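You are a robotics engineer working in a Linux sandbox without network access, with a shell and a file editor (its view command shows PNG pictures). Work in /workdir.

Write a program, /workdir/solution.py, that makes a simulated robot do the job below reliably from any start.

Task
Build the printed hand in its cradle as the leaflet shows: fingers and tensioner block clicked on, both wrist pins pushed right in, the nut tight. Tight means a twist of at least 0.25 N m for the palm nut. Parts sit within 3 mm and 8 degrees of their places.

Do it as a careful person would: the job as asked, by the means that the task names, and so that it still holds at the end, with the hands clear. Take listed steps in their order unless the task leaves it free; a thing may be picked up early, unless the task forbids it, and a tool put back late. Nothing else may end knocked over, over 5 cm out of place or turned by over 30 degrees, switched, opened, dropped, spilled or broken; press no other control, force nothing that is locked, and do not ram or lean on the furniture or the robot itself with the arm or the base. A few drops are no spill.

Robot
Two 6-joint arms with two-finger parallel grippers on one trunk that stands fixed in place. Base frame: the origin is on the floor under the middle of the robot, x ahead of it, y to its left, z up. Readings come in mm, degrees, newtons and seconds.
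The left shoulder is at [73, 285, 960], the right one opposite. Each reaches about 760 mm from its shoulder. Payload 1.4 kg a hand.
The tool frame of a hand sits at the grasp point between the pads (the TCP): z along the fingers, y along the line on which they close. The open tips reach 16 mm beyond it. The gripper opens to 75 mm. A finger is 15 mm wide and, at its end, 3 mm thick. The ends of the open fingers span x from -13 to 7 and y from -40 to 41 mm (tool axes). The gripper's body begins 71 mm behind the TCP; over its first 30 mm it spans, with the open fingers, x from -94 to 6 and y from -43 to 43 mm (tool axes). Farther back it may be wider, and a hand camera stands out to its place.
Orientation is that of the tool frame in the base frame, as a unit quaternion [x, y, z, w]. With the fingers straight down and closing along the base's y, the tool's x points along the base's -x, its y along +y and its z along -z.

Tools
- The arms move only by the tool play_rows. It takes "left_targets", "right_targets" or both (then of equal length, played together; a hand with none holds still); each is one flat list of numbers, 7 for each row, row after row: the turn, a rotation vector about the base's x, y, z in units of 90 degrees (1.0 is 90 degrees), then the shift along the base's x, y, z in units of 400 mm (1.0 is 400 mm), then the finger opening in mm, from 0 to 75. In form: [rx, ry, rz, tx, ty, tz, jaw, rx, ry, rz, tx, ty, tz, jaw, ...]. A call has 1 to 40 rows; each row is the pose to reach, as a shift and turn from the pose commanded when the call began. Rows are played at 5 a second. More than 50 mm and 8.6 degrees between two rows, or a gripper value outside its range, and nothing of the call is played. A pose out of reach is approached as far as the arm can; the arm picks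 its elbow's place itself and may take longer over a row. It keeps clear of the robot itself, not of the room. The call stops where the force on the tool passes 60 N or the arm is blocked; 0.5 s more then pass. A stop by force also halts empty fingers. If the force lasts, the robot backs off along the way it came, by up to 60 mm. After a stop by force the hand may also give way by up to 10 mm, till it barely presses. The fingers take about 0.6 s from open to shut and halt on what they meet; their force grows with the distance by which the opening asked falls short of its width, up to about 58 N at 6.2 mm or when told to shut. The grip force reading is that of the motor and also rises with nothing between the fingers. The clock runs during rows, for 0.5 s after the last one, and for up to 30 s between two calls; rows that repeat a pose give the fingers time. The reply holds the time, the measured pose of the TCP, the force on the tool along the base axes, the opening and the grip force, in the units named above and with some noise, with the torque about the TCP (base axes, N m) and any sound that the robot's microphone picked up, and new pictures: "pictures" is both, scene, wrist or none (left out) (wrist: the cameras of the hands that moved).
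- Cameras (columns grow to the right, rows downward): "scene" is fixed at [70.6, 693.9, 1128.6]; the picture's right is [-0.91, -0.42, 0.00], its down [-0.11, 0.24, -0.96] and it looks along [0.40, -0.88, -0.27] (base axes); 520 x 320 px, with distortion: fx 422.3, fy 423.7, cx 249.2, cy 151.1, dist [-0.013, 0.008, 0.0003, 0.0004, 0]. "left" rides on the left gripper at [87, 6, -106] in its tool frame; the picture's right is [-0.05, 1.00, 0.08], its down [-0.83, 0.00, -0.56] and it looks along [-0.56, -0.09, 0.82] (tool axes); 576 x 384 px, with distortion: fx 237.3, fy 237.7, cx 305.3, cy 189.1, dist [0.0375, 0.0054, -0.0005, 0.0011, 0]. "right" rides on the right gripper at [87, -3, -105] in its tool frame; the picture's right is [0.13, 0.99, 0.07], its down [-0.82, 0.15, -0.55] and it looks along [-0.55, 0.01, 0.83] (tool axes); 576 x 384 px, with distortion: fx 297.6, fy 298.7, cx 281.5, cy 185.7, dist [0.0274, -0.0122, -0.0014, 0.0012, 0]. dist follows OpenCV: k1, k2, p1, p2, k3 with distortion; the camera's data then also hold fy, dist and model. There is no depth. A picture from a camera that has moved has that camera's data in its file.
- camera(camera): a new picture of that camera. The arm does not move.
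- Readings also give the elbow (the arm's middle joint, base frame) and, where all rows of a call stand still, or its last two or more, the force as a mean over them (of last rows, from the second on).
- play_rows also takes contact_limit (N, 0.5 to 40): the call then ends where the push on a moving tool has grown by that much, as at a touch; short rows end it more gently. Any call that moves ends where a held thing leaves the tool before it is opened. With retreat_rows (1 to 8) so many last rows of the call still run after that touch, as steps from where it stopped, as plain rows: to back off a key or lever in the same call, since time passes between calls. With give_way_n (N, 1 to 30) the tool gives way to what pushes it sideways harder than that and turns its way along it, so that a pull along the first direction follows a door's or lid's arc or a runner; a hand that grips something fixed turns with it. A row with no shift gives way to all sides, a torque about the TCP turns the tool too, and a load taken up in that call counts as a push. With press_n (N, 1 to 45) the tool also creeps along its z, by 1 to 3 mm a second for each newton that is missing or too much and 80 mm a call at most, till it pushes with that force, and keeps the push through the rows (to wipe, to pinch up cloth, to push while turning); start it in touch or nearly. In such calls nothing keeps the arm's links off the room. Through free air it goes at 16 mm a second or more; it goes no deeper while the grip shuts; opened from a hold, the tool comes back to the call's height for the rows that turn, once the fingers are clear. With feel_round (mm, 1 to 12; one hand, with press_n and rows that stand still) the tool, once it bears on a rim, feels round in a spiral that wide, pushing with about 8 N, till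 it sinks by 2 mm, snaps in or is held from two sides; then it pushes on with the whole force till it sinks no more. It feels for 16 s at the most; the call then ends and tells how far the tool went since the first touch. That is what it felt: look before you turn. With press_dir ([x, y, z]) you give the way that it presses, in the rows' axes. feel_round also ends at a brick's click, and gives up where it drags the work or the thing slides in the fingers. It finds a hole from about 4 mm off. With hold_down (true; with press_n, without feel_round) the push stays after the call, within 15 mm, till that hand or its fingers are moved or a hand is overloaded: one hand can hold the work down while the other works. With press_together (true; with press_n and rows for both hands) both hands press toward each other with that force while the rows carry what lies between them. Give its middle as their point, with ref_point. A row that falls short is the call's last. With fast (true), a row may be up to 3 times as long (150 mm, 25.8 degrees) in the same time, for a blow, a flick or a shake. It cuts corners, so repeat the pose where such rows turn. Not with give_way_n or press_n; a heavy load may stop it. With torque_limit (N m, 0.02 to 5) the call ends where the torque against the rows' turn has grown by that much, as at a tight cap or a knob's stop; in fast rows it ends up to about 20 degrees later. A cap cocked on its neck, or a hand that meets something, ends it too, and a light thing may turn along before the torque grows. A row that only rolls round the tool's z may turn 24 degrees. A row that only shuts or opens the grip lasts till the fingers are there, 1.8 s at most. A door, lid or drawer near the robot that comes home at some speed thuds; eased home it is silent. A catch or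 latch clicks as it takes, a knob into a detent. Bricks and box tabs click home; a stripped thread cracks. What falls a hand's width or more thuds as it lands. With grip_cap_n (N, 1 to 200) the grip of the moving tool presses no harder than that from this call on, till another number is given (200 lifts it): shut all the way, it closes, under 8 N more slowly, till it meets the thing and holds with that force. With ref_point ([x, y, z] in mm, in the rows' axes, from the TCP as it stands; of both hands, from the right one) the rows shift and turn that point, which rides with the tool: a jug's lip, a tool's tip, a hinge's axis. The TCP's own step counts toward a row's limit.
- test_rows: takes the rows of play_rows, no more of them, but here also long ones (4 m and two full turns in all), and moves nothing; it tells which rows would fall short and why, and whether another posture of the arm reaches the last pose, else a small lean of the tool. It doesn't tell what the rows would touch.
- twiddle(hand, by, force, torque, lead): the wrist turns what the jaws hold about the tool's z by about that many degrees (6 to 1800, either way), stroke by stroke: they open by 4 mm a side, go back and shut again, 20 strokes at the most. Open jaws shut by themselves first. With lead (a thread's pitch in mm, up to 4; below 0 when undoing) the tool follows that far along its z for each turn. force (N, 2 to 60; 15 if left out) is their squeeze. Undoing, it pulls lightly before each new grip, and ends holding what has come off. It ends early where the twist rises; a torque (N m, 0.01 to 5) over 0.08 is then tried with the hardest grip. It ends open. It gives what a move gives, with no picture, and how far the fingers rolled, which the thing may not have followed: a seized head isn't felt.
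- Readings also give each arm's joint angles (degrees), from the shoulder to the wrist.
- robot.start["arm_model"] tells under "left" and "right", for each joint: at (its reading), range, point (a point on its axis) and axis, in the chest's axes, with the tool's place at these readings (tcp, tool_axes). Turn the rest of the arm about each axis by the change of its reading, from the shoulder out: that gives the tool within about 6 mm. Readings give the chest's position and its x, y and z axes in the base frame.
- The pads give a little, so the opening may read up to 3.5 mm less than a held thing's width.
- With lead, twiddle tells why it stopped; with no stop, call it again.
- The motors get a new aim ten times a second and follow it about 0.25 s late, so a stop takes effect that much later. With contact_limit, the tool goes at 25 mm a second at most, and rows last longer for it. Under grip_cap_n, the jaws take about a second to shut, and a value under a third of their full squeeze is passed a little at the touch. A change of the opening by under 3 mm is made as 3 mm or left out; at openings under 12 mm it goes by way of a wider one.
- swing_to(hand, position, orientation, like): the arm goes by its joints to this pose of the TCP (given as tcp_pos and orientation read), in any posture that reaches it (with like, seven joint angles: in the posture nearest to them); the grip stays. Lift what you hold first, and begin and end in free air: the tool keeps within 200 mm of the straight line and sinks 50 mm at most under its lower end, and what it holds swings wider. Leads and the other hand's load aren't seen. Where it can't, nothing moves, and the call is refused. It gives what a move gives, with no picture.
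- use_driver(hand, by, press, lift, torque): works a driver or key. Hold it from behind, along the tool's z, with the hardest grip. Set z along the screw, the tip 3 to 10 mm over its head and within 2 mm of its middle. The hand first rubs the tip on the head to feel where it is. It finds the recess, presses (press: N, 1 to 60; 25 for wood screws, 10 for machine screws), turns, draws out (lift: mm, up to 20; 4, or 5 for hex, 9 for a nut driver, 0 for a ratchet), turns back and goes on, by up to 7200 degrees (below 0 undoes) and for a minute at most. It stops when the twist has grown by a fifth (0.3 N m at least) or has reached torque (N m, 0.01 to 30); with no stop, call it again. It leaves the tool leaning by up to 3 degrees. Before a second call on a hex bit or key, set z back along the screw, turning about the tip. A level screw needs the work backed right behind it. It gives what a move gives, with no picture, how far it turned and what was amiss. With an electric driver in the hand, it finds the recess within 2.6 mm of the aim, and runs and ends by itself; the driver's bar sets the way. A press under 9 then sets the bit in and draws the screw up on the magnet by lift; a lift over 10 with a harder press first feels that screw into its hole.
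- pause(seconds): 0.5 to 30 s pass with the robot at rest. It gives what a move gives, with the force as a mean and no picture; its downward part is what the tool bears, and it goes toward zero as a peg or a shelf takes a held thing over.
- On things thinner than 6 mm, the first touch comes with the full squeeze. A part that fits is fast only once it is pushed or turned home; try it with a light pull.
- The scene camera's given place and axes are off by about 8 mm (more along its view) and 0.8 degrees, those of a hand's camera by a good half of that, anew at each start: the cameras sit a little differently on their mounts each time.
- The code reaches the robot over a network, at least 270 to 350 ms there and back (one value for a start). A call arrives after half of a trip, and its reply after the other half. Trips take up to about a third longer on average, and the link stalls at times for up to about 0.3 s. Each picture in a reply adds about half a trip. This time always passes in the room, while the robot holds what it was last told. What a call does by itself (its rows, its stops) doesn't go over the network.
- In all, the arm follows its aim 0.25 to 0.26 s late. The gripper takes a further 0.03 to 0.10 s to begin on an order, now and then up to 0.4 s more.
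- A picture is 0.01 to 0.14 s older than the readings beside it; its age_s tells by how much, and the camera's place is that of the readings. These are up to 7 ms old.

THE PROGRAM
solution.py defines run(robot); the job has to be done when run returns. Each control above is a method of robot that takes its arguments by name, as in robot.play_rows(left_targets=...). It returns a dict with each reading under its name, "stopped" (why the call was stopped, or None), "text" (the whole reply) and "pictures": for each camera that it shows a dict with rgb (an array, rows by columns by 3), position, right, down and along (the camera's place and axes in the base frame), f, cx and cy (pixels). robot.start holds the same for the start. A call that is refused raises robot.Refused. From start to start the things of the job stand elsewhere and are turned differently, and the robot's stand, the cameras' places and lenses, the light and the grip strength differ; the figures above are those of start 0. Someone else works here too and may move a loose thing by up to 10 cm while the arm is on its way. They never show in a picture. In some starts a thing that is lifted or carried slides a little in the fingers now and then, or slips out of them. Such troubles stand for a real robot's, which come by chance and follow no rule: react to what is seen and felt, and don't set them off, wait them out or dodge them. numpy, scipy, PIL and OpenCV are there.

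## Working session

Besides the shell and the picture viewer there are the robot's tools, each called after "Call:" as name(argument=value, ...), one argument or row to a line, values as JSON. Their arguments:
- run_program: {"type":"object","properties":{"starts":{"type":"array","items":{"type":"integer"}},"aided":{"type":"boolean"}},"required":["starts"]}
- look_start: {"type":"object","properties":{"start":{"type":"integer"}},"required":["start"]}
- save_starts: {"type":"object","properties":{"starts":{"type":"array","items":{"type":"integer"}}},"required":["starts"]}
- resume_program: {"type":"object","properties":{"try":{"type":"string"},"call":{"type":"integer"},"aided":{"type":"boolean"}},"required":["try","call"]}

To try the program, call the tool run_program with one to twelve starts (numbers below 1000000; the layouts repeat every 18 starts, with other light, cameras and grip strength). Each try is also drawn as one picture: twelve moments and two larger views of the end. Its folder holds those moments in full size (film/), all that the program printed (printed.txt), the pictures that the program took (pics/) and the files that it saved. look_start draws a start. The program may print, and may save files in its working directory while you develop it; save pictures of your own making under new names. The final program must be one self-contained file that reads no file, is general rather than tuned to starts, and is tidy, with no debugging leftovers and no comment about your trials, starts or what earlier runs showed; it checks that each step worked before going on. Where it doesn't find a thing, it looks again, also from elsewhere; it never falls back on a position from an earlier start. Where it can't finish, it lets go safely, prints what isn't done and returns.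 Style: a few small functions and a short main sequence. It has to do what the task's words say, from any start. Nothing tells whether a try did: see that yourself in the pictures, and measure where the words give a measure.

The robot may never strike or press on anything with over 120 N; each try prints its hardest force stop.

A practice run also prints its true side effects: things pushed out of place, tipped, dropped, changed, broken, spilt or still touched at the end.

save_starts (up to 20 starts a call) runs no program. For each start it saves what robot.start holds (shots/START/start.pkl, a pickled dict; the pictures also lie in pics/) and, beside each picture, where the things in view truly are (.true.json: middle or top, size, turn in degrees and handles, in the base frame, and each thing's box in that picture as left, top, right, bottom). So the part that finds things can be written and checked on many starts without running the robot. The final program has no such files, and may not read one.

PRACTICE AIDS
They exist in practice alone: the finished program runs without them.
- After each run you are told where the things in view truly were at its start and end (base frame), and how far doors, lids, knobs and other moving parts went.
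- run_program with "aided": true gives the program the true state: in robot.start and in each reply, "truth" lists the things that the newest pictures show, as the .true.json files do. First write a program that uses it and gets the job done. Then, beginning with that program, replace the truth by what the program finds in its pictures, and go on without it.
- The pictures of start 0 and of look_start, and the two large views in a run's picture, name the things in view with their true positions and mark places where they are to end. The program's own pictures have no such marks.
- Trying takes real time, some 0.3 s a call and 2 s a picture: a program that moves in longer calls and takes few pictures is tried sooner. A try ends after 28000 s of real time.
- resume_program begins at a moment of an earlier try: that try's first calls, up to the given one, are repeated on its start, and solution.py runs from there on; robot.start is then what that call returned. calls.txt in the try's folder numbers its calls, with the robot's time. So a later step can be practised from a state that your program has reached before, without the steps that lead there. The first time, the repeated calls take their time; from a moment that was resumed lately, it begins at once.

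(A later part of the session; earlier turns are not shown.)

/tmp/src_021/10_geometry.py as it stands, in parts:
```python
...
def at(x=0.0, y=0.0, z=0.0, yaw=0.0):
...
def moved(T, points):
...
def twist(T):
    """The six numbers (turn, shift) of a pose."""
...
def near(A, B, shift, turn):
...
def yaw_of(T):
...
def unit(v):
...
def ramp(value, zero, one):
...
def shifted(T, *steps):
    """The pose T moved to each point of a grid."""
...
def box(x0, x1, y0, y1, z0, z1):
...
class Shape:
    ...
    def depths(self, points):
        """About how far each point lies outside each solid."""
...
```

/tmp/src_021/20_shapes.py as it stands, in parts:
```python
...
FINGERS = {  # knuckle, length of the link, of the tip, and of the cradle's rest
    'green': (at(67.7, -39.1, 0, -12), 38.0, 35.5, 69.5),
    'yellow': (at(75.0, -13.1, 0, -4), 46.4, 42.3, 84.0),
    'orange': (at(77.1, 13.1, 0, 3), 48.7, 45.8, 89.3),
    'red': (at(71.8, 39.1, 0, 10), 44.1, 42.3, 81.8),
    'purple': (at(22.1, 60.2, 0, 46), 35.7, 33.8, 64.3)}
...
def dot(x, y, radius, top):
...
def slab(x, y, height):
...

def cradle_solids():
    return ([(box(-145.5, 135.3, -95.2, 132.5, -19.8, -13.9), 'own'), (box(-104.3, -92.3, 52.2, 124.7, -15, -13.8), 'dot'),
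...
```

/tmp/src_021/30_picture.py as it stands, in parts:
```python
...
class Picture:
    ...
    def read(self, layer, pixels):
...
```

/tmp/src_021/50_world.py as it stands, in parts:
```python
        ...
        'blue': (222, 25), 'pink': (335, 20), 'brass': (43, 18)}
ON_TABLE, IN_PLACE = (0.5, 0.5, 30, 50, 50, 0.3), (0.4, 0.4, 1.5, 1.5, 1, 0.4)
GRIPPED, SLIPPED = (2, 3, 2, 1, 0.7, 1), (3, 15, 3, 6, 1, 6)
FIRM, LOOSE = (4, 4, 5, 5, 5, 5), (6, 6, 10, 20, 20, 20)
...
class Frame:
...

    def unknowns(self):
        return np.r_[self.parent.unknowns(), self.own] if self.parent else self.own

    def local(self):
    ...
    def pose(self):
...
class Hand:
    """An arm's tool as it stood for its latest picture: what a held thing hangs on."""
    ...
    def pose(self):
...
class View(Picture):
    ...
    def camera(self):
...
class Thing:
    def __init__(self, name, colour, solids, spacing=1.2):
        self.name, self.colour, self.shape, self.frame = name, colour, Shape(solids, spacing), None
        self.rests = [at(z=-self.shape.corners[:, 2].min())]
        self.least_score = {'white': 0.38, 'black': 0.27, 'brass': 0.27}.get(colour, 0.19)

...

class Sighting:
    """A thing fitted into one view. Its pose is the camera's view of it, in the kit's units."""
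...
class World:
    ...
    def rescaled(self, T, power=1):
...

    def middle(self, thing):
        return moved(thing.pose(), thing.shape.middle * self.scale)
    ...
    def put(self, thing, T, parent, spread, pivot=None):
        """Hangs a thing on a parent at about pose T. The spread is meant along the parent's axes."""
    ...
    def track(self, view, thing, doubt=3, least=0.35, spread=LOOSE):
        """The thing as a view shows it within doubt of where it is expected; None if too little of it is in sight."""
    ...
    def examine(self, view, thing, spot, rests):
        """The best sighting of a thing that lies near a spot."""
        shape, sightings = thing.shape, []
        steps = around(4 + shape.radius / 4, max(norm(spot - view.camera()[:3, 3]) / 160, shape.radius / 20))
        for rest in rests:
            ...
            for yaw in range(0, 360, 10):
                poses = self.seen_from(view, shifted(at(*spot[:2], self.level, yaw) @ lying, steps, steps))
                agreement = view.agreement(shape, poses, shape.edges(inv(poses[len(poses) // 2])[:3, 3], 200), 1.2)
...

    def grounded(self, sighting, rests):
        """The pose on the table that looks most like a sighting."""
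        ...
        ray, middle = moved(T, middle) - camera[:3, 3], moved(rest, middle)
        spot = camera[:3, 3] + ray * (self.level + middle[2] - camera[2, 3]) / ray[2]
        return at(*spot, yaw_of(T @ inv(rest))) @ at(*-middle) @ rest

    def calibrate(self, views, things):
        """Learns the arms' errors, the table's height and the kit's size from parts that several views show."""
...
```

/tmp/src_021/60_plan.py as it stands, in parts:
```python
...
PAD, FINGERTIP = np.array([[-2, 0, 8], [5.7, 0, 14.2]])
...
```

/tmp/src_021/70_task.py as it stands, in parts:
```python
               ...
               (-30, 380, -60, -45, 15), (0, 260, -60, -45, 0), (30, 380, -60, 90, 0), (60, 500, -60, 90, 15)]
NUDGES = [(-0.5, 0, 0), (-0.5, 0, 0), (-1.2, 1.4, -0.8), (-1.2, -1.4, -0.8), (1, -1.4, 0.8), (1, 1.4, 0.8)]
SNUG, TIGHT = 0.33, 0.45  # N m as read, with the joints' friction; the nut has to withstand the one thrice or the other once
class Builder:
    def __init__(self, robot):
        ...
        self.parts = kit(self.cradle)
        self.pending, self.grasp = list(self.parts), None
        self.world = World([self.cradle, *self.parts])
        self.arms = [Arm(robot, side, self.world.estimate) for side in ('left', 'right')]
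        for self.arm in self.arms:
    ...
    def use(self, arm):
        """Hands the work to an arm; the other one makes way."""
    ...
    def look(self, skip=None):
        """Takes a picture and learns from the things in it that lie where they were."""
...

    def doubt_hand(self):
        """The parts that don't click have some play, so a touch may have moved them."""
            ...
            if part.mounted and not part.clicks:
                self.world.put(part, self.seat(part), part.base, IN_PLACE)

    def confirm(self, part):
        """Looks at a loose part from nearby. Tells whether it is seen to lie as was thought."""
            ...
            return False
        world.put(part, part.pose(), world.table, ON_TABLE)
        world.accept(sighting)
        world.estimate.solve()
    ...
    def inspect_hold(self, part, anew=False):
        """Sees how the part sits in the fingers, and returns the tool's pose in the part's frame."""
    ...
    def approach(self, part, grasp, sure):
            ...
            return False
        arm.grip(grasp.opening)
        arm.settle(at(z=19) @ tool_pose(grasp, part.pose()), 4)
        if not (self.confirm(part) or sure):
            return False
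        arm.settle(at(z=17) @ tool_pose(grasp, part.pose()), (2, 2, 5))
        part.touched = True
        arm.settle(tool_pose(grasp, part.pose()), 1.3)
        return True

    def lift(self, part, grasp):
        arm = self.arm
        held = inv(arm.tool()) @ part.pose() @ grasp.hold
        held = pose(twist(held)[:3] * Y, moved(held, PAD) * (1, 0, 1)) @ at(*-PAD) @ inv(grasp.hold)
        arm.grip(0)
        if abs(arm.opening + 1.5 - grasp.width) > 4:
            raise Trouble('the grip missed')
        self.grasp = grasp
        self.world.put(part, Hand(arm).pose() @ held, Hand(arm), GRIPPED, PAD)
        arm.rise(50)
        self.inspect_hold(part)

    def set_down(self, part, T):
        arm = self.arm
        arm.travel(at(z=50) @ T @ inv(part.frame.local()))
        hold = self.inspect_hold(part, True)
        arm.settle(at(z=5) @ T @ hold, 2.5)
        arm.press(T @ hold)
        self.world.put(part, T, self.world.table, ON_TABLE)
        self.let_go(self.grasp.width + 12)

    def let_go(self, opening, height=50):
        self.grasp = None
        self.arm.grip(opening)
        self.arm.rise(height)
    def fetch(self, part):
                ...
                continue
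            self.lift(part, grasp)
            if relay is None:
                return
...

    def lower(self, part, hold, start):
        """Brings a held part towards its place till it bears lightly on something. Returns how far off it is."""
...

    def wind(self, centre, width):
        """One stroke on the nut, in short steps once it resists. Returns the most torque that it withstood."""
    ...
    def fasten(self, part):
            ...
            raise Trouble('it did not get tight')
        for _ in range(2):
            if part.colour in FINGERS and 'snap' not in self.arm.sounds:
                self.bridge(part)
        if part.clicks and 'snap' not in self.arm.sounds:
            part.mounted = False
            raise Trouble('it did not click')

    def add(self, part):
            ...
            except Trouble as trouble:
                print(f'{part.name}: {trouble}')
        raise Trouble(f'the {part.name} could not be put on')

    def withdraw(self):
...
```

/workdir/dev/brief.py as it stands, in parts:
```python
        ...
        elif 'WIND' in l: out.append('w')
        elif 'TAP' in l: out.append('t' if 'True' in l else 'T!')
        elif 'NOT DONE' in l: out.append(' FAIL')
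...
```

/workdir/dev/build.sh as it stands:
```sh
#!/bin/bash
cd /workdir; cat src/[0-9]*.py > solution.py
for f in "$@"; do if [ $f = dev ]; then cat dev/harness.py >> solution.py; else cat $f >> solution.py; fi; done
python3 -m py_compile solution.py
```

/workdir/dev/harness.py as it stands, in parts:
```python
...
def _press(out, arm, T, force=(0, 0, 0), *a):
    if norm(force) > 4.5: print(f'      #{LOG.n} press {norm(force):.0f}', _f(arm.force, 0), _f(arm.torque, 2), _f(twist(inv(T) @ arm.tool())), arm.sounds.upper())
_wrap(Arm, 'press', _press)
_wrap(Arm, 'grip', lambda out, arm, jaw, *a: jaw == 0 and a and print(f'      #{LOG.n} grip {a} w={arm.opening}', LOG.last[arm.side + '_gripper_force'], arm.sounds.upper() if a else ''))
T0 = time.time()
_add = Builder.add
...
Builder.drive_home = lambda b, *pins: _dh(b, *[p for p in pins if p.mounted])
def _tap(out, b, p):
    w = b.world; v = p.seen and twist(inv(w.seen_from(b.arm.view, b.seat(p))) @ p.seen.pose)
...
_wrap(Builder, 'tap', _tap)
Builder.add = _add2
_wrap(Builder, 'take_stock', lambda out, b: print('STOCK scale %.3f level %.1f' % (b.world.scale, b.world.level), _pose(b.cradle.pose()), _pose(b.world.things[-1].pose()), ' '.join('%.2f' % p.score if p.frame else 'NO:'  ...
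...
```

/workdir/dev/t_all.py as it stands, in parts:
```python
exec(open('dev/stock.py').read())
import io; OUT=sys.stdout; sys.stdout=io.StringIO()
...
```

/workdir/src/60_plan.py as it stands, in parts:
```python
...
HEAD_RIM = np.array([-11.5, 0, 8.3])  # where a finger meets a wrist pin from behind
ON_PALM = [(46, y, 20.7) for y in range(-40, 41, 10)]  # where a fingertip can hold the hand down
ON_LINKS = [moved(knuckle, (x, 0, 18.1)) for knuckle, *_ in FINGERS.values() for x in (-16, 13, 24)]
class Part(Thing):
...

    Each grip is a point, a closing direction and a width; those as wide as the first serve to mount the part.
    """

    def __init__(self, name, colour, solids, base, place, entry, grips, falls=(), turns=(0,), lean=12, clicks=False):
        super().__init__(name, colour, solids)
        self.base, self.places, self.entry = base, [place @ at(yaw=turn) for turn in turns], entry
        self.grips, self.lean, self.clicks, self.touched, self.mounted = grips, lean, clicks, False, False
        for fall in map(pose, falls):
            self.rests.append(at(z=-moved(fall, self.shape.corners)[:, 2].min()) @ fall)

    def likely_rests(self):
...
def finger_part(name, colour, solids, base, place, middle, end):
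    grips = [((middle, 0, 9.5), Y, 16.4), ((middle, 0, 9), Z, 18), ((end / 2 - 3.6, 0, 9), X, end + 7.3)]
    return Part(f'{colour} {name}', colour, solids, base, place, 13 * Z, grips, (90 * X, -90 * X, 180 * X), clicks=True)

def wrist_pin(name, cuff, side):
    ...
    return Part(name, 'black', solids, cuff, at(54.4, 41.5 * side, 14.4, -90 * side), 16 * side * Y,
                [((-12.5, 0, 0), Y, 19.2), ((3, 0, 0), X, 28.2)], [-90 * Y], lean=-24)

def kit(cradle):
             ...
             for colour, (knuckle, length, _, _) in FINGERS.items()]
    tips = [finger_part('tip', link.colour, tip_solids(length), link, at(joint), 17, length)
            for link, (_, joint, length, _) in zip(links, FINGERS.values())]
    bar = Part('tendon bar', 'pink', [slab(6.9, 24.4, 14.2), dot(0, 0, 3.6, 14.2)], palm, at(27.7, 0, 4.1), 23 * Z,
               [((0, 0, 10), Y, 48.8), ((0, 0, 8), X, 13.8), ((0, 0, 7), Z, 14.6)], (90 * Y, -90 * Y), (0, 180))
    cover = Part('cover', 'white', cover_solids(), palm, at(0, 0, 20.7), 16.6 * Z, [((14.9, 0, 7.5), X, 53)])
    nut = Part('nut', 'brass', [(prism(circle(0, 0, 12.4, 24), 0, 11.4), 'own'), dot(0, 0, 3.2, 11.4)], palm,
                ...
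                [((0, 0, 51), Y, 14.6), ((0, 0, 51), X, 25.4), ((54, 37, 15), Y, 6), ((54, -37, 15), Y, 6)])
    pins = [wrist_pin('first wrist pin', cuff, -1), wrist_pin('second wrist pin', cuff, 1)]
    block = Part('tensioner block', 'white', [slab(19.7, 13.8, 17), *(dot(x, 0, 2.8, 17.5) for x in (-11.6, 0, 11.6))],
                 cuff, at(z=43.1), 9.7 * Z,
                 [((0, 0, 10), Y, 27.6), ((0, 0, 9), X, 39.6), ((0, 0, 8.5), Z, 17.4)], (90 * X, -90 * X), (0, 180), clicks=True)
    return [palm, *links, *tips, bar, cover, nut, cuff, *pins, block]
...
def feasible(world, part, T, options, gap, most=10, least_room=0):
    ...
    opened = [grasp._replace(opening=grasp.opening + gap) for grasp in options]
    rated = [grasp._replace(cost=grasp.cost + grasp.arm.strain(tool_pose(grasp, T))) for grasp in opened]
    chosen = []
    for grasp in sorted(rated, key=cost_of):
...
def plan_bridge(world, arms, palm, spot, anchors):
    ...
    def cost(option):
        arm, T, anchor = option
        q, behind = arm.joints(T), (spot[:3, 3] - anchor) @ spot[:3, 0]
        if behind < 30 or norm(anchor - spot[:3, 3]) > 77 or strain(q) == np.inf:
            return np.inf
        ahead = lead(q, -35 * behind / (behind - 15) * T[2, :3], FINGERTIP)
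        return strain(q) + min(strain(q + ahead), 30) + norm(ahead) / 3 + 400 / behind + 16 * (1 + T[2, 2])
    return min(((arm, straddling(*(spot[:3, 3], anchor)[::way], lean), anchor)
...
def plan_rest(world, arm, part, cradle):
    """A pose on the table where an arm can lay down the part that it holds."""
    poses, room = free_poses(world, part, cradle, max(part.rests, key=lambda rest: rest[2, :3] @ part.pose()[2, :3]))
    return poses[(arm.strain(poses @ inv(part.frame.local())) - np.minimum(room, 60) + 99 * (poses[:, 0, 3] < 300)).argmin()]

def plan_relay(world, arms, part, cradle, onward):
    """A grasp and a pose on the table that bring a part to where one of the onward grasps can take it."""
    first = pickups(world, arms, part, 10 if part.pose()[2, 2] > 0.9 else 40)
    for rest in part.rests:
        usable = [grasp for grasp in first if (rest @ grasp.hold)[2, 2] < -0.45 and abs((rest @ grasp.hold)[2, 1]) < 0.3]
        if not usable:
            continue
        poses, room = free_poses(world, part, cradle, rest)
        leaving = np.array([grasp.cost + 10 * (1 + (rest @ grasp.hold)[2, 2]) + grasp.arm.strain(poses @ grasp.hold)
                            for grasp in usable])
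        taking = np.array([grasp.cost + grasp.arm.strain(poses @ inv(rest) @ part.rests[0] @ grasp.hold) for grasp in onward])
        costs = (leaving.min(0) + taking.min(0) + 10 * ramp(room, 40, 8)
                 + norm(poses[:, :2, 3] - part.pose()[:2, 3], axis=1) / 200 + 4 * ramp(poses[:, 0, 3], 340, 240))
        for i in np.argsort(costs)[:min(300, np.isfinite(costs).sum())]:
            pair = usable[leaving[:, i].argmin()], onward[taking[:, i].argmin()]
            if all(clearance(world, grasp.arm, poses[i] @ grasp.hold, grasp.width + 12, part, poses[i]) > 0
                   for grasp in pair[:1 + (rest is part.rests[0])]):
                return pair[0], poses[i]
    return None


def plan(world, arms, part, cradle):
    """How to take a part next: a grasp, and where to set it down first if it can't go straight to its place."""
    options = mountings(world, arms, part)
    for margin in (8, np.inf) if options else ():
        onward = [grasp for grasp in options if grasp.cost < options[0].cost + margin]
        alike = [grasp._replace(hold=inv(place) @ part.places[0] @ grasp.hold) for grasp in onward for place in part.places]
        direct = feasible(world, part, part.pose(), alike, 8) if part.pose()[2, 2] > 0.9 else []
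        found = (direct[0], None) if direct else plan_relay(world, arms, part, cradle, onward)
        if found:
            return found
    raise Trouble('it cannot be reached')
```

```bash
cd /workdir && cat > /tmp/e2.py <<'EOF'
import sys; sys.path.insert(0,'dev')
from ed import edit
edit('src/50_world.py',
("ON_TABLE, IN_PLACE = (0.5, 0.5, 30, 50, 50, 0.3), (0.4, 0.4, 1.5, 1.5, 1, 0.4)\n",
 "# How far a pose may be off: turns about x, y and z, then shifts.\n"
 "ON_TABLE, ON_CRADLE = (0.5, 0.5, 30, 50, 50, 0.3), (6, 6, 30, 50, 50, 1.5)\n"
 "IN_PLACE, LIFTED = (0.4, 0.4, 1.5, 1.5, 1, 0.4), (3, 3, 1.5, 1.5, 1, 6)\n"),
("    def middle(self, thing):", '''    def floor(self, spot):
        """The height of what a thing would lie on at a spot: the table or the cradle."""
        cradle, column = self.things[0], shifted(at(*spot[:2], self.level), [0], [0], np.arange(1, 20))[:, :3, 3]
        inside = cradle.frame and cradle.shape.depths(moved(inv(cradle.pose()), column) / self.scale).min(1) < 0.5
        return np.max(column[:, 2], where=bool(cradle.frame) and inside, initial=self.level)

    def middle(self, thing):'''),
("shifted(at(*spot[:2], self.level, yaw) @ lying, steps, steps))", "shifted(at(*spot[:2], floor, yaw) @ lying, steps, steps))"),
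("        shape, sightings = thing.shape, []\n", "        shape, floor, sightings = thing.shape, self.floor(spot), []\n"),
("        spot = camera[:3, 3] + ray * (self.level + middle[2] - camera[2, 3]) / ray[2]",
 "        spot = camera[:3, 3] + ray * (self.floor(camera[:3, 3] + ray) + middle[2] - camera[2, 3]) / ray[2]"),
)
edit('src/50_world.py',
(("    def floor(self, spot):", "    def middle(self, thing):"), '''    def floor(self, spot):
        """The height of what a thing would lie on at a spot: the table or the cradle."""
        cradle, column = self.things[0], np.array([(*spot[:2], self.level + height) for height in range(20)])
        if not cradle.frame:
            return self.level
        inside = cradle.shape.depths(moved(inv(cradle.pose()), column) / self.scale).min(1) < 0.5
        return column[inside, 2].max(initial=self.level)

'''))
edit('src/60_plan.py',
("        self.grips, self.lean, self.clicks, self.touched, self.mounted = grips, lean, clicks, False, False\n",
 "        self.grips, self.lean, self.clicks = grips, lean, clicks\n        self.touched, self.mounted, self.mishaps = False, False, []\n"),
("16.6 * Z, [((14.9, 0, 7.5), X, 53)])", "16.6 * Z, [((14.9, 0, 7.5), X, 53), ((-6, 0, 7.5), Y, 69)])"),
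("    rated = [grasp._replace(cost=grasp.cost + grasp.arm.strain(tool_pose(grasp, T))) for grasp in opened]\n",
 "    rated = [grasp._replace(cost=grasp.cost + grasp.arm.strain(tool) + 15 * sum(near(tool, other, 60, 15) for other in part.mishaps) ** 2)\n"
 "             for grasp in opened for tool in [tool_pose(grasp, T)]]\n"),
("""        found = (direct[0], None) if direct else plan_relay(world, arms, part, cradle, onward)
        if found:
            return found
""", """        relayed = None if direct and direct[0].cost < 60 else plan_relay(world, arms, part, cradle, onward)
        if relayed or direct:
            return relayed or (direct[0], None)
"""),
("        return strain(q) + min(strain(q + ahead), 30) + norm(ahead) / 3 + 400 / behind + 16 * (1 + T[2, 2])",
 "        return strain(q) + min(strain(q + ahead), 30) + norm(ahead) / 3 + 400 / behind + abs(beside) / 5 + 16 * (1 + T[2, 2])"),
("        q, behind = arm.joints(T), (spot[:3, 3] - anchor) @ spot[:3, 0]\n", "        q, (behind, beside, _) = arm.joints(T), -moved(inv(spot), anchor)\n"),
)
edit('src/70_task.py',
(("NUDGES = ", "SNUG"), "NUDGES = [(0, 0, 0), (0, 0, 0), (0.3, 0.8, 0.6), (0.3, -0.8, -0.6), (1.2, 0, -0.8), (-1, 0, 0.8)]\n"
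 "RIGHT_IN, DROOPING = 1.2, 3.8  # how far a wrist pin may stand out, and from where it has left the palm\n"),
("        self.pending, self.grasp = list(self.parts), None\n", "        self.pending, self.grasp, self.sounds = list(self.parts), None, set()\n"),
("Arm(robot, side, self.world.estimate) for", "Arm(robot, side, self.world.estimate, self.sounds) for"),
("    def doubt_hand(self):", "    def doubt_hand(self, spread=IN_PLACE):"),
("                self.world.put(part, self.seat(part), part.base, IN_PLACE)\n", "                self.world.put(part, self.seat(part), part.base, spread)\n"),
("        world.put(part, part.pose(), world.table, ON_TABLE)\n        world.accept",
 "        highest = max(map(world.floor, moved(part.pose(), part.shape.skin[:20] * world.scale)))\n"
 "        world.put(part, part.pose(), world.table, ON_CRADLE if part.touched and highest > world.level else ON_TABLE)\n        world.accept"),
(("        arm.grip(grasp.opening)\n", "    def set_down"), '''        arm.grip(grasp.opening)
        for _ in range(3):
            arm.settle(at(z=19) @ tool_pose(grasp, part.pose()), 4)
            before = inv(arm.tool()) @ part.pose()
            if not (self.confirm(part) or sure):
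                return False
            if near(before, inv(arm.tool()) @ part.pose(), 4, 10):
                break
        T, part.touched = tool_pose(grasp, part.pose()), True
        self.world.put(part, part.pose(), self.world.table, ON_TABLE)
        arm.settle(at(z=17) @ T, (2, 2, 5))
        arm.settle(T, 1.3)
        if (arm.tool() - T)[2, 3] > 4.5:
            raise Trouble('a finger came down on something')
        return True

    def seize(self, part, grasp):
        arm = self.arm
        held = inv(arm.tool()) @ part.pose() @ grasp.hold
        held = pose(twist(held)[:3] * Y, moved(held, PAD) * (1, 0, 1)) @ at(*-PAD) @ inv(grasp.hold)
        arm.grip(0)
        if abs(arm.opening + 1.5 - grasp.width) > 4:
            raise Trouble('the grip missed')
        self.grasp = grasp
        self.world.put(part, Hand(arm).pose() @ held, Hand(arm), GRIPPED, PAD)

    def lift(self, part):
        if near(part.pose(), self.seat(part), 16, 25):
            self.arm.glide(at(*part.base.pose()[:3, :3] @ part.entry) @ self.arm.tool())
        self.arm.rise(50)
        self.inspect_hold(part)

'''),
("            self.lift(part, grasp)\n", "            self.seize(part, grasp)\n            self.lift(part)\n"),
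(("    def lower(self, part", "    def wind(self"), '''    def lower(self, part, nudge):
        """Lines a held part up with its place and brings it there. Returns how far off it comes to rest."""
        arm, way, start = self.arm, part.base.pose()[:3, :3] @ unit(part.entry), norm(part.entry) * self.world.scale + 3
        hold = at(*nudge) @ self.inspect_hold(part, True)
        arm.settle(at(*way * (start + 6)) @ self.seat(part) @ hold, 2)
        self.doubt_hand()
        hold = at(*nudge) @ self.inspect_hold(part)
        arm.settle(at(*way * start) @ self.seat(part) @ hold, 0.7 + 1.3 * abs(way))
        arm.creep(self.seat(part) @ hold, way * start)
        self.doubt_hand()
        self.inspect_hold(part)
        return (part.pose() - self.seat(part))[:3, 3]

    def insert(self, part):
        entry = part.base.pose()[:3, :3] @ part.entry
        for nudge in NUDGES:
            off, way = self.lower(part, nudge), unit(entry)
            if 'snap' in self.sounds or off @ way < (4.5 if part.clicks else 3.5) and norm(np.cross(off, way)) < 2.7:
                return
            self.arm.press(at(*entry + way * (5 - off @ way)) @ self.arm.tool())
        raise Trouble('it did not go in')

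    def mount(self, part):
        arm, world = self.arm, self.world
        poses = [part.base.pose() @ world.rescaled(at(*part.entry * 1.5) @ place) @ inv(part.frame.local()) for place in part.places]
        arm.travel(at(z=43) @ min(poses, key=lambda T: arm.strain(T) + abs(arm.joints(T)[5]) / 100))
        self.sounds.discard('snap')
        self.insert(part)
        arm.snap_in(range(12, part.clicks + 1, 10), [world.middle(part)])
        self.release(part)

    def release(self, part):
        part.mounted = True
        self.world.put(part, self.seat(part), part.base, IN_PLACE)
        self.let_go(self.grasp.width + 6)
        self.arm.grip(75)
        self.doubt_hand()
        self.look()

    # Fastening

    def bridge(self, part):
        """Presses on a finger part with one fingertip while the other keeps the palm from tipping. Tells whether it snapped."""
        world, palm = self.world, self.parts[0]
        spot = self.seat(part) @ world.rescaled(at(part.shape.middle[0], 0, 18))
        arm, T, anchor = plan_bridge(world, self.arms, palm, spot, ON_PALM + ON_LINKS * (part.base is not palm))
        self.use(arm)
        self.sounds.discard('snap')
        arm.grip(norm(anchor - spot[:3, 3]) - 2.7)
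        arm.travel(at(z=35) @ T)
        before = self.seat(part)
        self.doubt_hand()
        self.look()
        change = self.seat(part) @ inv(before)
        arm.settle(at(z=8) @ change @ T, (1, 1, 3))
        arm.creep(change @ T, 7 * Z)
        arm.snap_in((20, 36, 52), moved(change, spot[:3, 3] + np.outer(np.linspace(0.6, -0.5, 12), anchor - spot[:3, 3])))
        arm.rise(40)
        return 'snap' in self.sounds

    def tug(self, part):
        """Lifts a part a little. Tells whether the hand comes along."""
        grasp, _ = plan(self.world, self.arms, part, self.cradle)
        part.mounted = False
        self.approach(part, grasp, True)
        self.seize(part, grasp)
        start, before = self.arm.tool(), self.seat(part)
        self.arm.settle(at(z=6.5) @ start, (4, 4, 1.2))
        self.doubt_hand(LIFTED)
        self.look(part)
        rise = (self.seat(part) - before)[2, 3]
        self.arm.press(start, -4 * Z)
        self.arm.press(self.arm.tool())
        self.release(part)
        return rise > 3

    def click_home(self, part):
        """Tells whether a part could be made to hold. What has popped off meanwhile is pressed on again."""
        snapped = 'snap' in self.sounds
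        if 'pop' in self.sounds:
            self.sounds.clear()
            for other in self.parts:
                if other.colour in FINGERS and other.mounted and (snapped or other is not part):
                    self.bridge(other)
        return snapped or part.colour in FINGERS and (self.bridge(part) or self.bridge(part)) or self.tug(part)

    def pin_place(self, pin):
        """Where a wrist pin belongs when the cuff is in the middle of its play."""
        return self.seat(pin.base) @ self.world.rescaled(pin.places[0])

    def stand_behind(self, pin):
        stance = plan_tap(self.world, self.arms, pin, self.pin_place(pin))
        self.use(stance.arm)
        self.arm.jaw = stance.opening
        self.arm.travel(at(z=45) @ self.pin_place(pin) @ stance.hold)
        self.doubt_hand()
        self.look(pin)
        self.arm.settle(self.pin_place(pin) @ stance.hold, 2)

    def gauge(self, pin):
        """How far a wrist pin is seen to stand out."""
        world, view = self.world, self.look(pin)
        sightings = []
        for out, droop in ((0, 5), (7, 13)):
            world.put(pin, self.pin_place(pin) @ pose(-droop * Y) @ at(-out), pin.base, FIRM)
            sightings.append(world.track(view, pin, 6, 0.2, FIRM))
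        best = max(filter(None, sightings), key=lambda sighting: sighting.edges, default=None)
        if not best or best.edges < 0.2:
            return np.inf
        world.put(pin, view.camera() @ world.rescaled(best.pose), pin.base, FIRM)
        return -(inv(self.pin_place(pin)) @ pin.pose())[0, 3]

    def tap(self, pin):
        """Pushes a wrist pin in with the back of an opening finger, slowly so that nothing is jolted."""
        arm, narrow = self.arm, self.arm.jaw
        _, gap, depth = moved(inv(arm.tool()) @ self.pin_place(pin), self.world.scale * HEAD_RIM)
        for short in (9.6, 6.4, 3.2, 0):
            arm.grip(2 * (abs(gap) - np.interp(depth, (-12.4, 14.2), (7.45, 2.7))) - short)
        arm.grip(narrow)
        self.doubt_hand()

    def drive_home(self, *pins):
        """Whatever shifts the cuff pushes a pin out, so they are pushed in by turns till both stay."""
        other_is_in = False
        for pin in pins * 6:
            self.stand_behind(pin)
            out = self.gauge(pin)
            if out < RIGHT_IN and other_is_in:
                return self.arm.rise(30)
            if RIGHT_IN <= out < DROOPING:
                self.tap(pin)
                out = self.gauge(pin)
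            other_is_in = out < RIGHT_IN
            self.arm.rise(30)
            if out >= DROOPING:
                pin.mounted = False
                self.pending.insert(0, pin)
                self.add(pin)
        print('The wrist pins are not both seen to be right in.')

'''),
(("        for _ in range(2):\n            if part.colour in FINGERS", "            part.mounted = False\n            raise Trouble('it did not click')"),
 "        if part.clicks and not self.click_home(part):\n"),
("                print(f'{part.name}: {trouble}')\n", "                print(f'{part.name}: {trouble}')\n                part.mishaps.append(self.arm.tool())\n"),
)
edit('src/60_plan.py',
("lean=12, clicks=False):", "lean=12, clicks=0):"),
("those as wide as the first serve to mount the part.\n", "those as wide as the first serve to mount the part.\n    For a part that clicks on, clicks is the force with which it may be pressed down while it is held.\n"),
("(90 * X, -90 * X, 180 * X), clicks=True)", "(90 * X, -90 * X, 180 * X), clicks=32)"),
("(0, 180), clicks=True)", "(0, 180), clicks=62)"),
("    tips = [finger_part(", "    links[0].clicks = links[1].clicks = 12  # more would tip the palm, or pry the first link off\n    tips = [finger_part("),
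)
EOF
python3 /tmp/e2.py && dev/build.sh && echo ok
```

```text
ok
```

```bash
cd /workdir && cat > /tmp/e3.py <<'EOF'
import sys; sys.path.insert(0,'dev')
from ed import edit
edit('dev/harness.py',
("_f(twist(inv(T) @ arm.tool())), arm.sounds.upper())", "_f(twist(inv(T) @ arm.tool())), 'slant %.2f' % (norm(force[:2]) / norm(force)), *map(str.upper, arm.sounds))"),
(("_wrap(Arm, 'grip'", "T0 = time"), ""),
(("def _tap(out", "Builder.add = _add2"), '''_wrap(Builder, 'gauge', lambda out, b, p: print(f'  #{LOG.n} GAUGE {p.name} {out:.1f} {p.news}', _f(twist(inv(b.pin_place(p)) @ p.pose())), 'cuff', _off(b, p.base), _truth(b.world, p)))
_wrap(Builder, 'tap', lambda out, b, p: print(f'  #{LOG.n} TAP {p.name}'))
_wrap(Builder, 'tug', lambda out, b, p: print(f'  #{LOG.n} TUG {p.name} {out}'))
'''))
edit('dev/brief.py',
("        elif 'TAP' in l: out.append('t' if 'True' in l else 'T!')", "        elif 'TAP' in l: out.append('t')\n        elif 'TUG' in l: out.append('U' + l.split()[-1][0])\n        elif m:=re.search(r'GAUGE (\\w).* pin (\\S+)',l): out.append(f' {m[1]}{m[2]}')"))
EOF
python3 /tmp/e3.py
mkdir -p /tmp/old && cat /tmp/src_021/[0-9]*.py > /tmp/old/solution.py; dev/build.sh dev; dev/seg.sh 021_start51 1034 1200 'hold' | head -30
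```

```text
#1034 t=157 PLAN yellow tip at [170 -174 736 -42 1] right cost 19 w 16 lean -12 (12, 0, 0) relay [342 -112 736 135 0]
#1037 confirm True e=0.57 c=0.79 lat 0.5 ray 1.0 rot 0.9 | true [0.1 -1.4 -0.5] -128 0
#1041 confirm False e=0.03 c=0.00 lat 6.5 ray 0.2 rot 0.3 | true [0.1 -1.4 -0.5] -128 0
#1041 find yellow tip 1v 0.19 NOT FOUND 
#1060 find yellow tip 8v 0.44 [170 -174 736 -42 0] | true [-0.1 -0.9 -0.6] -128 0
#1060 t=164 PLAN yellow tip at [170 -174 736 -42 0] right cost 20 w 16 lean -12 (12, 0, 0) relay [342 -112 736 135 0]
#1063 confirm True e=0.57 c=0.79 lat 0.5 ray 1.4 rot 0.7 | true [0.2 -1.3 -0.6] -128 0
#1066 confirm False e=0.03 c=0.00 lat 4.5 ray 0.4 rot 0.9 | true [0.3 -1.3 -0.6] -128 0
#1078 play_rows F=[0.1, 0.2, -0.8] w=0.0 row 5 (right hand): the held thing left the tool
yellow tip: row 5 (right hand): the held thing left the tool
#1082 find yellow tip 1v 0.37 [278 -53 744 -170 90] | true [-0.1 -0.5 0.4] -170 90
#1082 t=171 PLAN yellow tip at [278 -53 744 -170 90] right cost 4 w 50 lean 12  relay [343 -55 744 105 90]
#1085 confirm True e=0.62 c=0.76 lat 1.0 ray -1.9 rot 4.5 | true [-0.8 0.3 0.4] -170 90
#1088 confirm True e=0.54 c=0.82 lat 0.4 ray -0.4 rot 2.9 | true [-0.4 0.0 0.5] -170 90
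#1103 t=178 PLAN yellow tip at [343 -55 744 105 90] right cost 4 w 18 lean 12  relay [343 -55 744 105 90]
#1105 confirm True e=0.66 c=0.81 lat 1.3 ray -1.6 rot 2.4 | true [-1.1 -0.9 0.3] 103 90
#1109 confirm True e=0.67 c=0.75 lat 0.6 ray -2.3 rot 0.9 | true [-0.6 -0.5 0.2] 103 90
#1121 t=186 PLAN yellow tip at [343 -55 744 105 90] right cost 4 w 18 lean 12  relay [343 -55 744 105 90]
#1123 confirm True e=0.67 c=0.81 lat 0.3 ray -1.0 rot 0.7 | true [-0.9 -0.6 0.3] 105 90
#1126 confirm True e=0.65 c=0.71 lat 0.6 ray -2.1 rot 0.4 | true [-0.3 -0.4 0.2] 105 90
#1142 t=195 PLAN yellow tip at [343 -55 744 105 90] right cost 4 w 18 lean 12  relay [343 -55 744 105 90]
#1144 confirm True e=0.67 c=0.81 lat 1.3 ray 0.2 rot 1.0 | true [-0.9 -0.5 0.2] 106 90
#1147 confirm True e=0.64 c=0.74 lat 0.4 ray -1.9 rot 0.7 | true [-0.5 -0.4 0.2] 106 90
#1158 t=203 PLAN yellow tip at [343 -55 744 105 90] right cost 4 w 18 lean 12  relay [343 -55 744 105 90]
#1160 confirm True e=0.67 c=0.80 lat 1.3 ray -1.5 rot 0.9 | true [-0.9 -0.7 0.2] 105 90
#1163 confirm True e=0.65 c=0.74 lat 0.6 ray -2.0 rot 0.9 | true [-0.4 -0.8 0.2] 105 90
#1176 t=211 PLAN yellow tip at [343 -55 744 105 90] right cost 4 w 18 lean 12  relay [343 -55 744 105 90]
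#1178 confirm True e=0.66 c=0.72 lat 2.6 ray -0.5 rot 3.9 | true [-0.9 -0.7 0.2] 108 90
#1181 confirm True e=0.67 c=0.72 lat 0.6 ray -1.9 rot 1.9 | true [-0.3 -0.6 0.2] 108 90
#1195 t=220 PLAN yellow tip at [343 -55 744 105 90] right cost 4 w 18 lean 12  relay [343 -55 744 105 90]
```

```bash
cd /workdir && cat > /tmp/t1.py <<'EOF'
exec(open('dev/stock.py').read())
b,w=load(18)
for name in ('yellow tip','orange link','tendon bar','tensioner block','first wrist pin'):
  p=[p for p in b.parts if p.name==name][0]; T0=p.pose()
  for k,rest in enumerate(p.rests[1:],1):
    poses,room=free_poses(w,p,b.cradle,rest)
    i=(np.minimum(room,70)-abs(norm(poses[:,:2,3]-b.arms[1].foot.base[:2,3],axis=1)-380)/10).argmax()
    T=poses[i]; w.put(p,T,w.table,ON_TABLE)
    things=w.things; w.things=[p]
    out=[]
    for g in grasps(w,b.arms[1:],p,T):
        for j,r in enumerate(p.rests):
            H=r@g.hold
            if j!=k and H[2,2]<-0.45 and abs(H[2,1])<0.3:
                T2=at(*T[:2,3],w.level)@w.rescaled(r)
                c=[clearance(w,g.arm,P@g.hold,g.width+12,p,P) for P in (T,T2)]
                out.append((min(c),'->%d %.0f/%.0f: %.1f %.1f'%(j,*[np.degrees(np.arcsin(-(P@g.hold)[2,0])) for P in (T,T2)],*c)))
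    w.things=things
    print(name,k,*[o[1] for o in sorted(set(out))[::-1][:4]],sep=' | ')
  w.put(p,T0,w.table,ON_TABLE)
EOF
python3 /tmp/t1.py
```

```text
yellow tip | 1 | ->3 -42/48: -0.7 3.7 | ->0 -42/48: -0.7 3.6 | ->3 48/-42: 5.6 -1.5 | ->0 48/-42: 5.6 -1.6
yellow tip | 2 | ->3 -42/48: -0.7 3.7 | ->0 -42/48: -0.7 3.6 | ->3 48/-42: 5.6 -1.5 | ->0 48/-42: 5.6 -1.6
yellow tip | 3 | ->2 -42/48: 0.2 2.8 | ->1 -42/48: 0.2 2.8 | ->2 48/-42: 5.6 -2.4 | ->1 48/-42: 5.6 -2.4
orange link | 1 | ->3 -42/48: -0.7 3.5 | ->0 -42/48: -0.7 3.4 | ->3 48/-42: 5.3 -1.5 | ->0 48/-42: 5.3 -1.6
orange link | 2 | ->3 -42/48: -0.7 3.5 | ->0 -42/48: -0.7 3.4 | ->3 48/-42: 5.3 -1.5 | ->0 48/-42: 5.3 -1.6
orange link | 3 | ->2 -42/48: 0.2 2.6 | ->1 -42/48: 0.2 2.6 | ->2 48/-42: 5.3 -2.4 | ->1 48/-42: 5.3 -2.4
tendon bar | 1 | ->0 48/-42: 5.5 -0.6 | ->0 -42/48: -2.0 4.5 | ->0 54/-36: -10.1 5.5 | ->0 -36/54: 5.5 -11.1
tendon bar | 2 | ->0 48/-42: 5.5 -0.6 | ->0 -42/48: -2.0 4.5 | ->0 54/-36: -10.1 5.5 | ->0 -36/54: 5.5 -11.1
tensioner block | 1 | ->0 -42/48: 4.8 3.7 | ->0 48/-42: 5.7 -1.6 | ->0 54/-36: -3.3 5.7 | ->0 -48/42: -7.8 3.8
tensioner block | 2 | ->0 -42/48: 4.8 3.7 | ->0 48/-42: 5.7 -1.6 | ->0 54/-36: -3.3 5.7 | ->0 -48/42: -7.8 3.8
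first wrist pin | 1 | ->0 48/-42: -2.4 -2.3 | ->0 -42/48: -10.1 3.2 | ->0 -36/54: -2.2 -12.7 | ->0 42/-48: -2.4 -14.8
```

```bash
cd /workdir && cat > /tmp/e4.py <<'EOF'
import sys; sys.path.insert(0,'dev')
from ed import edit
edit('src/50_world.py',
("        self.rests = [at(z=-self.shape.corners[:, 2].min())]\n", "        self.rests = [self.touching(at())]\n"),
("    def unknowns(self):\n        return self.frame.unknowns()\n", '''    def touching(self, T):
        """A pose like T in which the thing just touches the ground."""
        return at(z=-moved(T, self.shape.corners)[:, 2].min()) @ T

    def unknowns(self):
        return self.frame.unknowns()
'''),
("class Sighting:", '''def nearest_rest(rests, T):
    return max(rests, key=lambda rest: rest[2, :3] @ T[2, :3])


class Sighting:'''),
(("    def grounded(self", "    def calibrate"), '''    def lying(self, thing, T, rests):
        """The pose in which a thing comes to lie when it is let go at pose T."""
        rest, middle = self.rescaled(nearest_rest(rests, T)), thing.shape.middle * self.scale
        spot = moved(T, middle)
        return at(*spot[:2], self.floor(spot), yaw_of(T @ inv(rest))) @ at(*-moved(rest, middle)[:2]) @ rest

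    def grounded(self, sighting, rests):
        """The lying pose that looks most like a sighting."""
        camera, thing = sighting.view.camera(), sighting.thing
        T, middle = camera @ self.rescaled(sighting.pose), thing.shape.middle * self.scale
        ray, drop = moved(T, middle) - camera[:3, 3], moved(self.lying(thing, T, rests) - T, middle)[2]
        return self.lying(thing, at(*ray * drop / ray[2]) @ T, rests)

'''))
edit('src/60_plan.py',
("""        for fall in map(pose, falls):
            self.rests.append(at(z=-moved(fall, self.shape.corners)[:, 2].min()) @ fall)
""", "        self.rests += [self.touching(pose(fall)) for fall in falls]\n"),
("((3, 0, 0), X, 28.2)]", "((3, 0, 0), X, 28.2), ((-2, 0, 0), Z, 16.6)]"),
("(90 * X, -90 * X), (0, 180), clicks=62)", "SIDES_AND_BACK, (0, 180), clicks=62)"),
("grips, (90 * X, -90 * X, 180 * X), clicks=32)", "grips, SIDES_AND_BACK, clicks=32)"),
("ON_PALM = ", "SIDES_AND_BACK = 90 * X, -90 * X, 180 * X\nON_PALM = "),
("[slab(19.7, 13.8, 17), *(dot(x, 0, 2.8, 17.5) for x in (-11.6, 0, 11.6))],\n                 cuff,", "block_solids(), cuff,"),
("max(part.rests, key=lambda rest: rest[2, :3] @ part.pose()[2, :3]))", "nearest_rest(part.rests, part.pose()))"),
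(("def plan_relay", "def plan(world"), '''def plan_relay(world, arms, part, cradle, onward):
    """A grasp and a pose on the table that bring a part to where one of the onward grasps can take it.

    A part that is turned onto another face is let go a little early, and tips over by itself.
    """
    now = nearest_rest(part.rests, part.pose())
    first = pickups(world, arms, part, 10 if now is part.rests[0] else 60)
    for rest in sorted(part.rests, key=lambda rest: (-round(rest[2, 2]), rest is not now)):
        early = world.rescaled(inv(rest) @ part.touching(pose(twist(now @ inv(rest))[:3] / 4) @ rest))
        usable = [grasp for grasp in first for upward in [(rest @ early @ grasp.hold)[2]] if upward[2] < -0.45 and abs(upward[1]) < 0.3]
        if not usable:
            continue
        poses, room = free_poses(world, part, cradle, rest)
        leaving = np.array([grasp.cost + 10 * (1 + (rest @ early @ grasp.hold)[2, 2]) + grasp.arm.strain(poses @ early @ grasp.hold)
                            for grasp in usable])
        taking = np.array([grasp.cost + grasp.arm.strain(poses @ inv(rest) @ part.rests[0] @ grasp.hold) for grasp in onward])
        costs = (leaving.min(0) + taking.min(0) + 10 * ramp(room, 40, 8)
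                 + norm(poses[:, :2, 3] - part.pose()[:2, 3], axis=1) / 200 + 4 * ramp(poses[:, 0, 3], 340, 240))
        for i in np.argsort(costs)[:min(300, np.isfinite(costs).sum())]:
            steps = (usable[leaving[:, i].argmin()], poses[i] @ early), (onward[taking[:, i].argmin()], poses[i])
            if all(clearance(world, grasp.arm, T @ grasp.hold, grasp.width + 12, part, T) > 0
                   for grasp, T in steps[:1 + (rest is part.rests[0])]):
                return steps[0]
    return None


'''))
edit('src/20_shapes.py',
("def cradle_solids():", '''def block_solids():
    return [slab(19.7, 13.8, 17), (box(-13, 13, -7.6, 7.6, -0.1, 1), 'slot'), *(dot(x, 0, 2.8, 17.5) for x in (-11.6, 0, 11.6))]


def cradle_solids():'''))
edit('src/70_task.py',
("        self.world.put(part, T, self.world.table, ON_TABLE)\n        self.let_go", "        self.world.put(part, self.world.lying(part, T, part.rests), self.world.table, ON_TABLE)\n        self.let_go"))
EOF
python3 /tmp/e4.py; dev/build.sh dev; cat > dev/t_fall.py <<'EOF'
# offline: drop parts at random places/faces, follow the plans
exec(open('dev/stock.py').read())
import io; OUT=sys.stdout; sys.stdout=io.StringIO()
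rng=np.random.default_rng(int(sys.argv[1])); N=int(sys.argv[2])
for s in map(int,sys.argv[3:]):
    b,w=load(s); out=[]
    for p in b.parts:
      T0=p.pose() if p.frame else b.cradle.pose()@at(0,-300)
      for n in range(N):
        p.touched=True; k=rng.integers(len(p.rests)); rest=p.rests[k]
        for _ in range(200):
            a=rng.uniform(0,1); xy=(1-a)*T0[:2,3]+a*b.cradle.pose()[:2,3]+rng.normal(0,40,2)
            T=w.lying(p,at(*xy,800,rng.uniform(0,360))@rest,p.rests); pts=moved(T,np.vstack([p.shape.corners,p.shape.skin])*w.scale)
            if xy[0]>175 and all(t.shape.depths(moved(inv(t.pose()),pts)/w.scale).min()>-0.7 for t in w.things if t.frame and t is not p): break
        else: continue
        w.put(p,T,w.table,ON_TABLE); seq='%d%s:'%(k,'^'*int(w.floor(w.middle(p))>w.level)); t0=time.time()
        try:
            for j in range(6):
                g,relay=plan(w,b.arms,p,b.cradle); seq+=g.arm.side[0]
                if relay is None: break
                w.put(p,w.lying(p,relay,p.rests),w.table,ON_TABLE); seq+=str([r is nearest_rest(p.rests,relay) for r in p.rests].index(True))
            else: seq+='LOOP'
        except Trouble as t: seq+='FAIL'
        if seq[-4:] in ('FAIL','LOOP'): seq+='(%s %s)'%(p.name,_pose(inv(b.cradle.pose())@T)); pickle.dump((s,b.parts.index(p),T),open('/tmp/fail%d_%d.p'%(s,b.parts.index(p)),'wb'))
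        out.append(seq)
      w.put(p,p.base.pose()@w.rescaled(p.places[0]),p.base,IN_PLACE)
    print(s,*out,'t=%.0f'%time.process_time(),flush=True,file=OUT)
EOF
(timeout 560 python3 dev/t_fall.py 0 1 18 20 > /tmp/f1.txt 2>&1 &  timeout 560 python3 dev/t_fall.py 1 1 19 21 > /tmp/f2.txt 2>&1; wait); cat /tmp/f1.txt /tmp/f2.txt
```

```text
18 0:r 1:r1l1l1l1l1l1LOOP(green link [173 109 -11 134 90]) 1:r0r 3^:l2l2l2l2l2l2LOOP(orange link [-32 104 4 65 180]) 3:r1r0r 3^:r3r1r0r 0:r0r 0^:r 3:r3r1r1r1r1r1LOOP(orange tip [8 -433 -2 -18 180]) 3:l2l0r 0:r 0:r 0:r 0:r 0:l0r 0:r0r 0^:r0r 3:r1r0r t=33
20 0^:r0r 3:r2r2r0r 2:r2r2r2r2r2r2LOOP(yellow link [106 -144 -10 -149 90]) 3^:r3r1r1r1r1r1LOOP(orange link [-12 -99 4 62 180]) 2:r0r 2^:r2l0r 2^:r2r2r2r2r2r2LOOP(green tip [53 -94 -5 69 90]) 1^:r0r 3^:r3r2r0r 1:r0r 2^:r2r2r2r2r2r2LOOP(purple tip [-28 -56 -5 -61 90]) 0^:r 0:r 0:r 0:r 1^:r1r1r1r1r1r1LOOP(first wrist pin [85 85 -2 148 90]) 1:r1r1r1r1r1r1LOOP(second wrist pin [9 -109 -7 148 90]) 3:r1r0r t=82
19 0:r 0:r 3^:r3r1r1r1r1r1LOOP(yellow link [11 79 4 -143 180]) 1:r0r 3^:r1r1r1r1r1r1LOOP(red link [-43 -39 16 -5 180]) 3:r3r1r0r 2:l0r 1:r1r0r 3:r1r0r 0:r0r 1:r1r1r1r1r1r1LOOP(purple tip [-69 -111 -10 154 90]) 1:r1r1r1r1r1r1LOOP(tendon bar [-144 -394 -12 42 90]) 0:r 0:r 0:r 0:r0r 1^:r1r1r1r1r1r1LOOP(second wrist pin [17 -74 -2 -138 90]) 0^:r t=46
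21 0^:r 3:l1l0r 1:r1l0r 2:r0r 2:r2r0r 1^:r1r1r1r1r1r1LOOP(purple link [-2 132 -5 -71 90]) 0^:r0r 3:r3r1r0r 3:r2r0r 0:r0r 0:r0r 1:r1r1r1r1r1r1LOOP(tendon bar [-146 4 -11 15 90]) 0^:r 0:r 0^:r 0:r 0:r 1:r1r1r1r1r1r1LOOP(tensioner block [-51 -161 -5 104 90]) t=93
```

```bash
cd /workdir && cat > /tmp/t2.py <<'EOF'
exec(open('dev/stock.py').read())
import io; OUT=sys.stdout
for f in ('18_1','19_11','20_2','20_15','21_17'):
    s,n,T=pickle.load(open('/tmp/fail%s.p'%f,'rb')); b,w=load(s); p=b.parts[n]
    for q in b.parts[:n]: w.put(q,q.base.pose()@w.rescaled(q.places[0]),q.base,IN_PLACE)
    w.put(p,T,w.table,ON_TABLE)
    for j in range(2):
        g,relay=plan(w,b.arms,p,b.cradle); w.put(p,w.lying(p,relay,p.rests),w.table,ON_TABLE)
    now=nearest_rest(p.rests,p.pose()); rest=p.rests[0]
    early=w.rescaled(inv(rest)@p.touching(pose(twist(now@inv(rest))[:3]/4)@rest))
    poses,room=free_poses(w,p,b.cradle,rest)
    for g in pickups(w,b.arms,p,60):
        up=(rest@early@g.hold)[2]
        if up[2]<-0.45 and abs(up[1])<.3:
            st=g.arm.strain(poses@early@g.hold); i=(st-np.minimum(room,80)).argmin()
            print('   ',g.arm.side,'cost %.0f lean %.0f -> %.0f'%(g.cost,np.degrees(np.arcsin(-(p.pose()@g.hold)[2,0])),np.degrees(np.arcsin(-up[0]))),'strain %.0f room %.0f clear %.1f'%(st[i],room[i],clearance(w,g.arm,poses[i]@early@g.hold,g.width+12,p,poses[i]@early)))
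EOF
python3 /tmp/t2.py | cut -c1-150
```

```text
#0 t=1 PLAN green link at [621 -141 752 141 90] right cost 9 w 52 lean 30  relay [366 -60 752 105 90]
#0 t=3 PLAN green link at [366 -60 752 105 90] left cost 4 w 18 lean 12  relay [366 -60 752 105 90]
    right cost 7 lean -6 -> 61 strain 0 room 72 clear -29.7
    left cost 9 lean -6 -> 61 strain 0 room 58 clear -29.7
    right cost 10 lean -12 -> 56 strain 0 room 72 clear -13.3
    left cost 23 lean -12 -> 56 strain 0 room 58 clear -13.3
#0 t=5 PLAN tendon bar at [284 -698 748 113 90] right cost 0 w 43 lean 12  relay [366 -684 748 45 90]
#0 t=7 PLAN tendon bar at [366 -684 748 45 90] right cost 0 w 43 lean 12  relay [366 -684 748 45 90]
    right cost 0 lean 12 -> -56 strain 0 room 82 clear -26.9
    right cost 0 lean 18 -> -49 strain 0 room 82 clear -14.4
    right cost 0 lean 6 -> -61 strain 0 room 82 clear -39.1
    right cost 1 lean 24 -> -44 strain 0 room 82 clear -6.2
    right cost 3 lean -6 -> 61 strain 0 room 88 clear -30.2
    right cost 3 lean 30 -> -38 strain 0 room 82 clear 6.3
    right cost 6 lean -12 -> 56 strain 0 room 88 clear -13.9
    right cost 6 lean 36 -> -32 strain 0 room 82 clear 6.3
    right cost 9 lean -18 -> 49 strain 0 room 88 clear -2.5
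    right cost 9 lean 42 -> -26 strain 0 room 82 clear 6.3
    right cost 13 lean -24 -> 44 strain 0 room 88 clear -4.2
    right cost 15 lean 48 -> -20 strain 0 room 82 clear 6.3
    right cost 18 lean -30 -> 38 strain 0 room 88 clear -6.4
    right cost 24 lean -36 -> 32 strain 0 room 88 clear -5.1
#0 t=9 PLAN yellow link at [440 -500 756 -152 90] right cost 4 w 53 lean 12  relay [442 -500 756 -90 90]
#0 t=9 PLAN yellow link at [442 -500 756 -90 90] right cost 4 w 16 lean 12  relay [442 -500 756 -90 90]
#0 t=11 PLAN first wrist pin at [433 -270 764 -67 90] right cost 7 w 15 lean -6  relay [430 -180 759 -45 90]
#0 t=11 PLAN first wrist pin at [430 -180 759 -45 90] right cost 7 w 15 lean -6  relay [430 -180 759 -45 90]
#0 t=14 PLAN tensioner block at [283 -510 745 100 90] right cost 4 w 35 lean 12  relay [343 -518 745 75 90]
#0 t=15 PLAN tensioner block at [343 -518 745 75 90] right cost 4 w 35 lean 12  relay [343 -518 745 75 90]
    right cost 7 lean -6 -> 61 strain 0 room 86 clear -28.8
    right cost 10 lean -12 -> 56 strain 0 room 86 clear -12.4
    right cost 23 lean -18 -> 49 strain 0 room 86 clear 4.1
```

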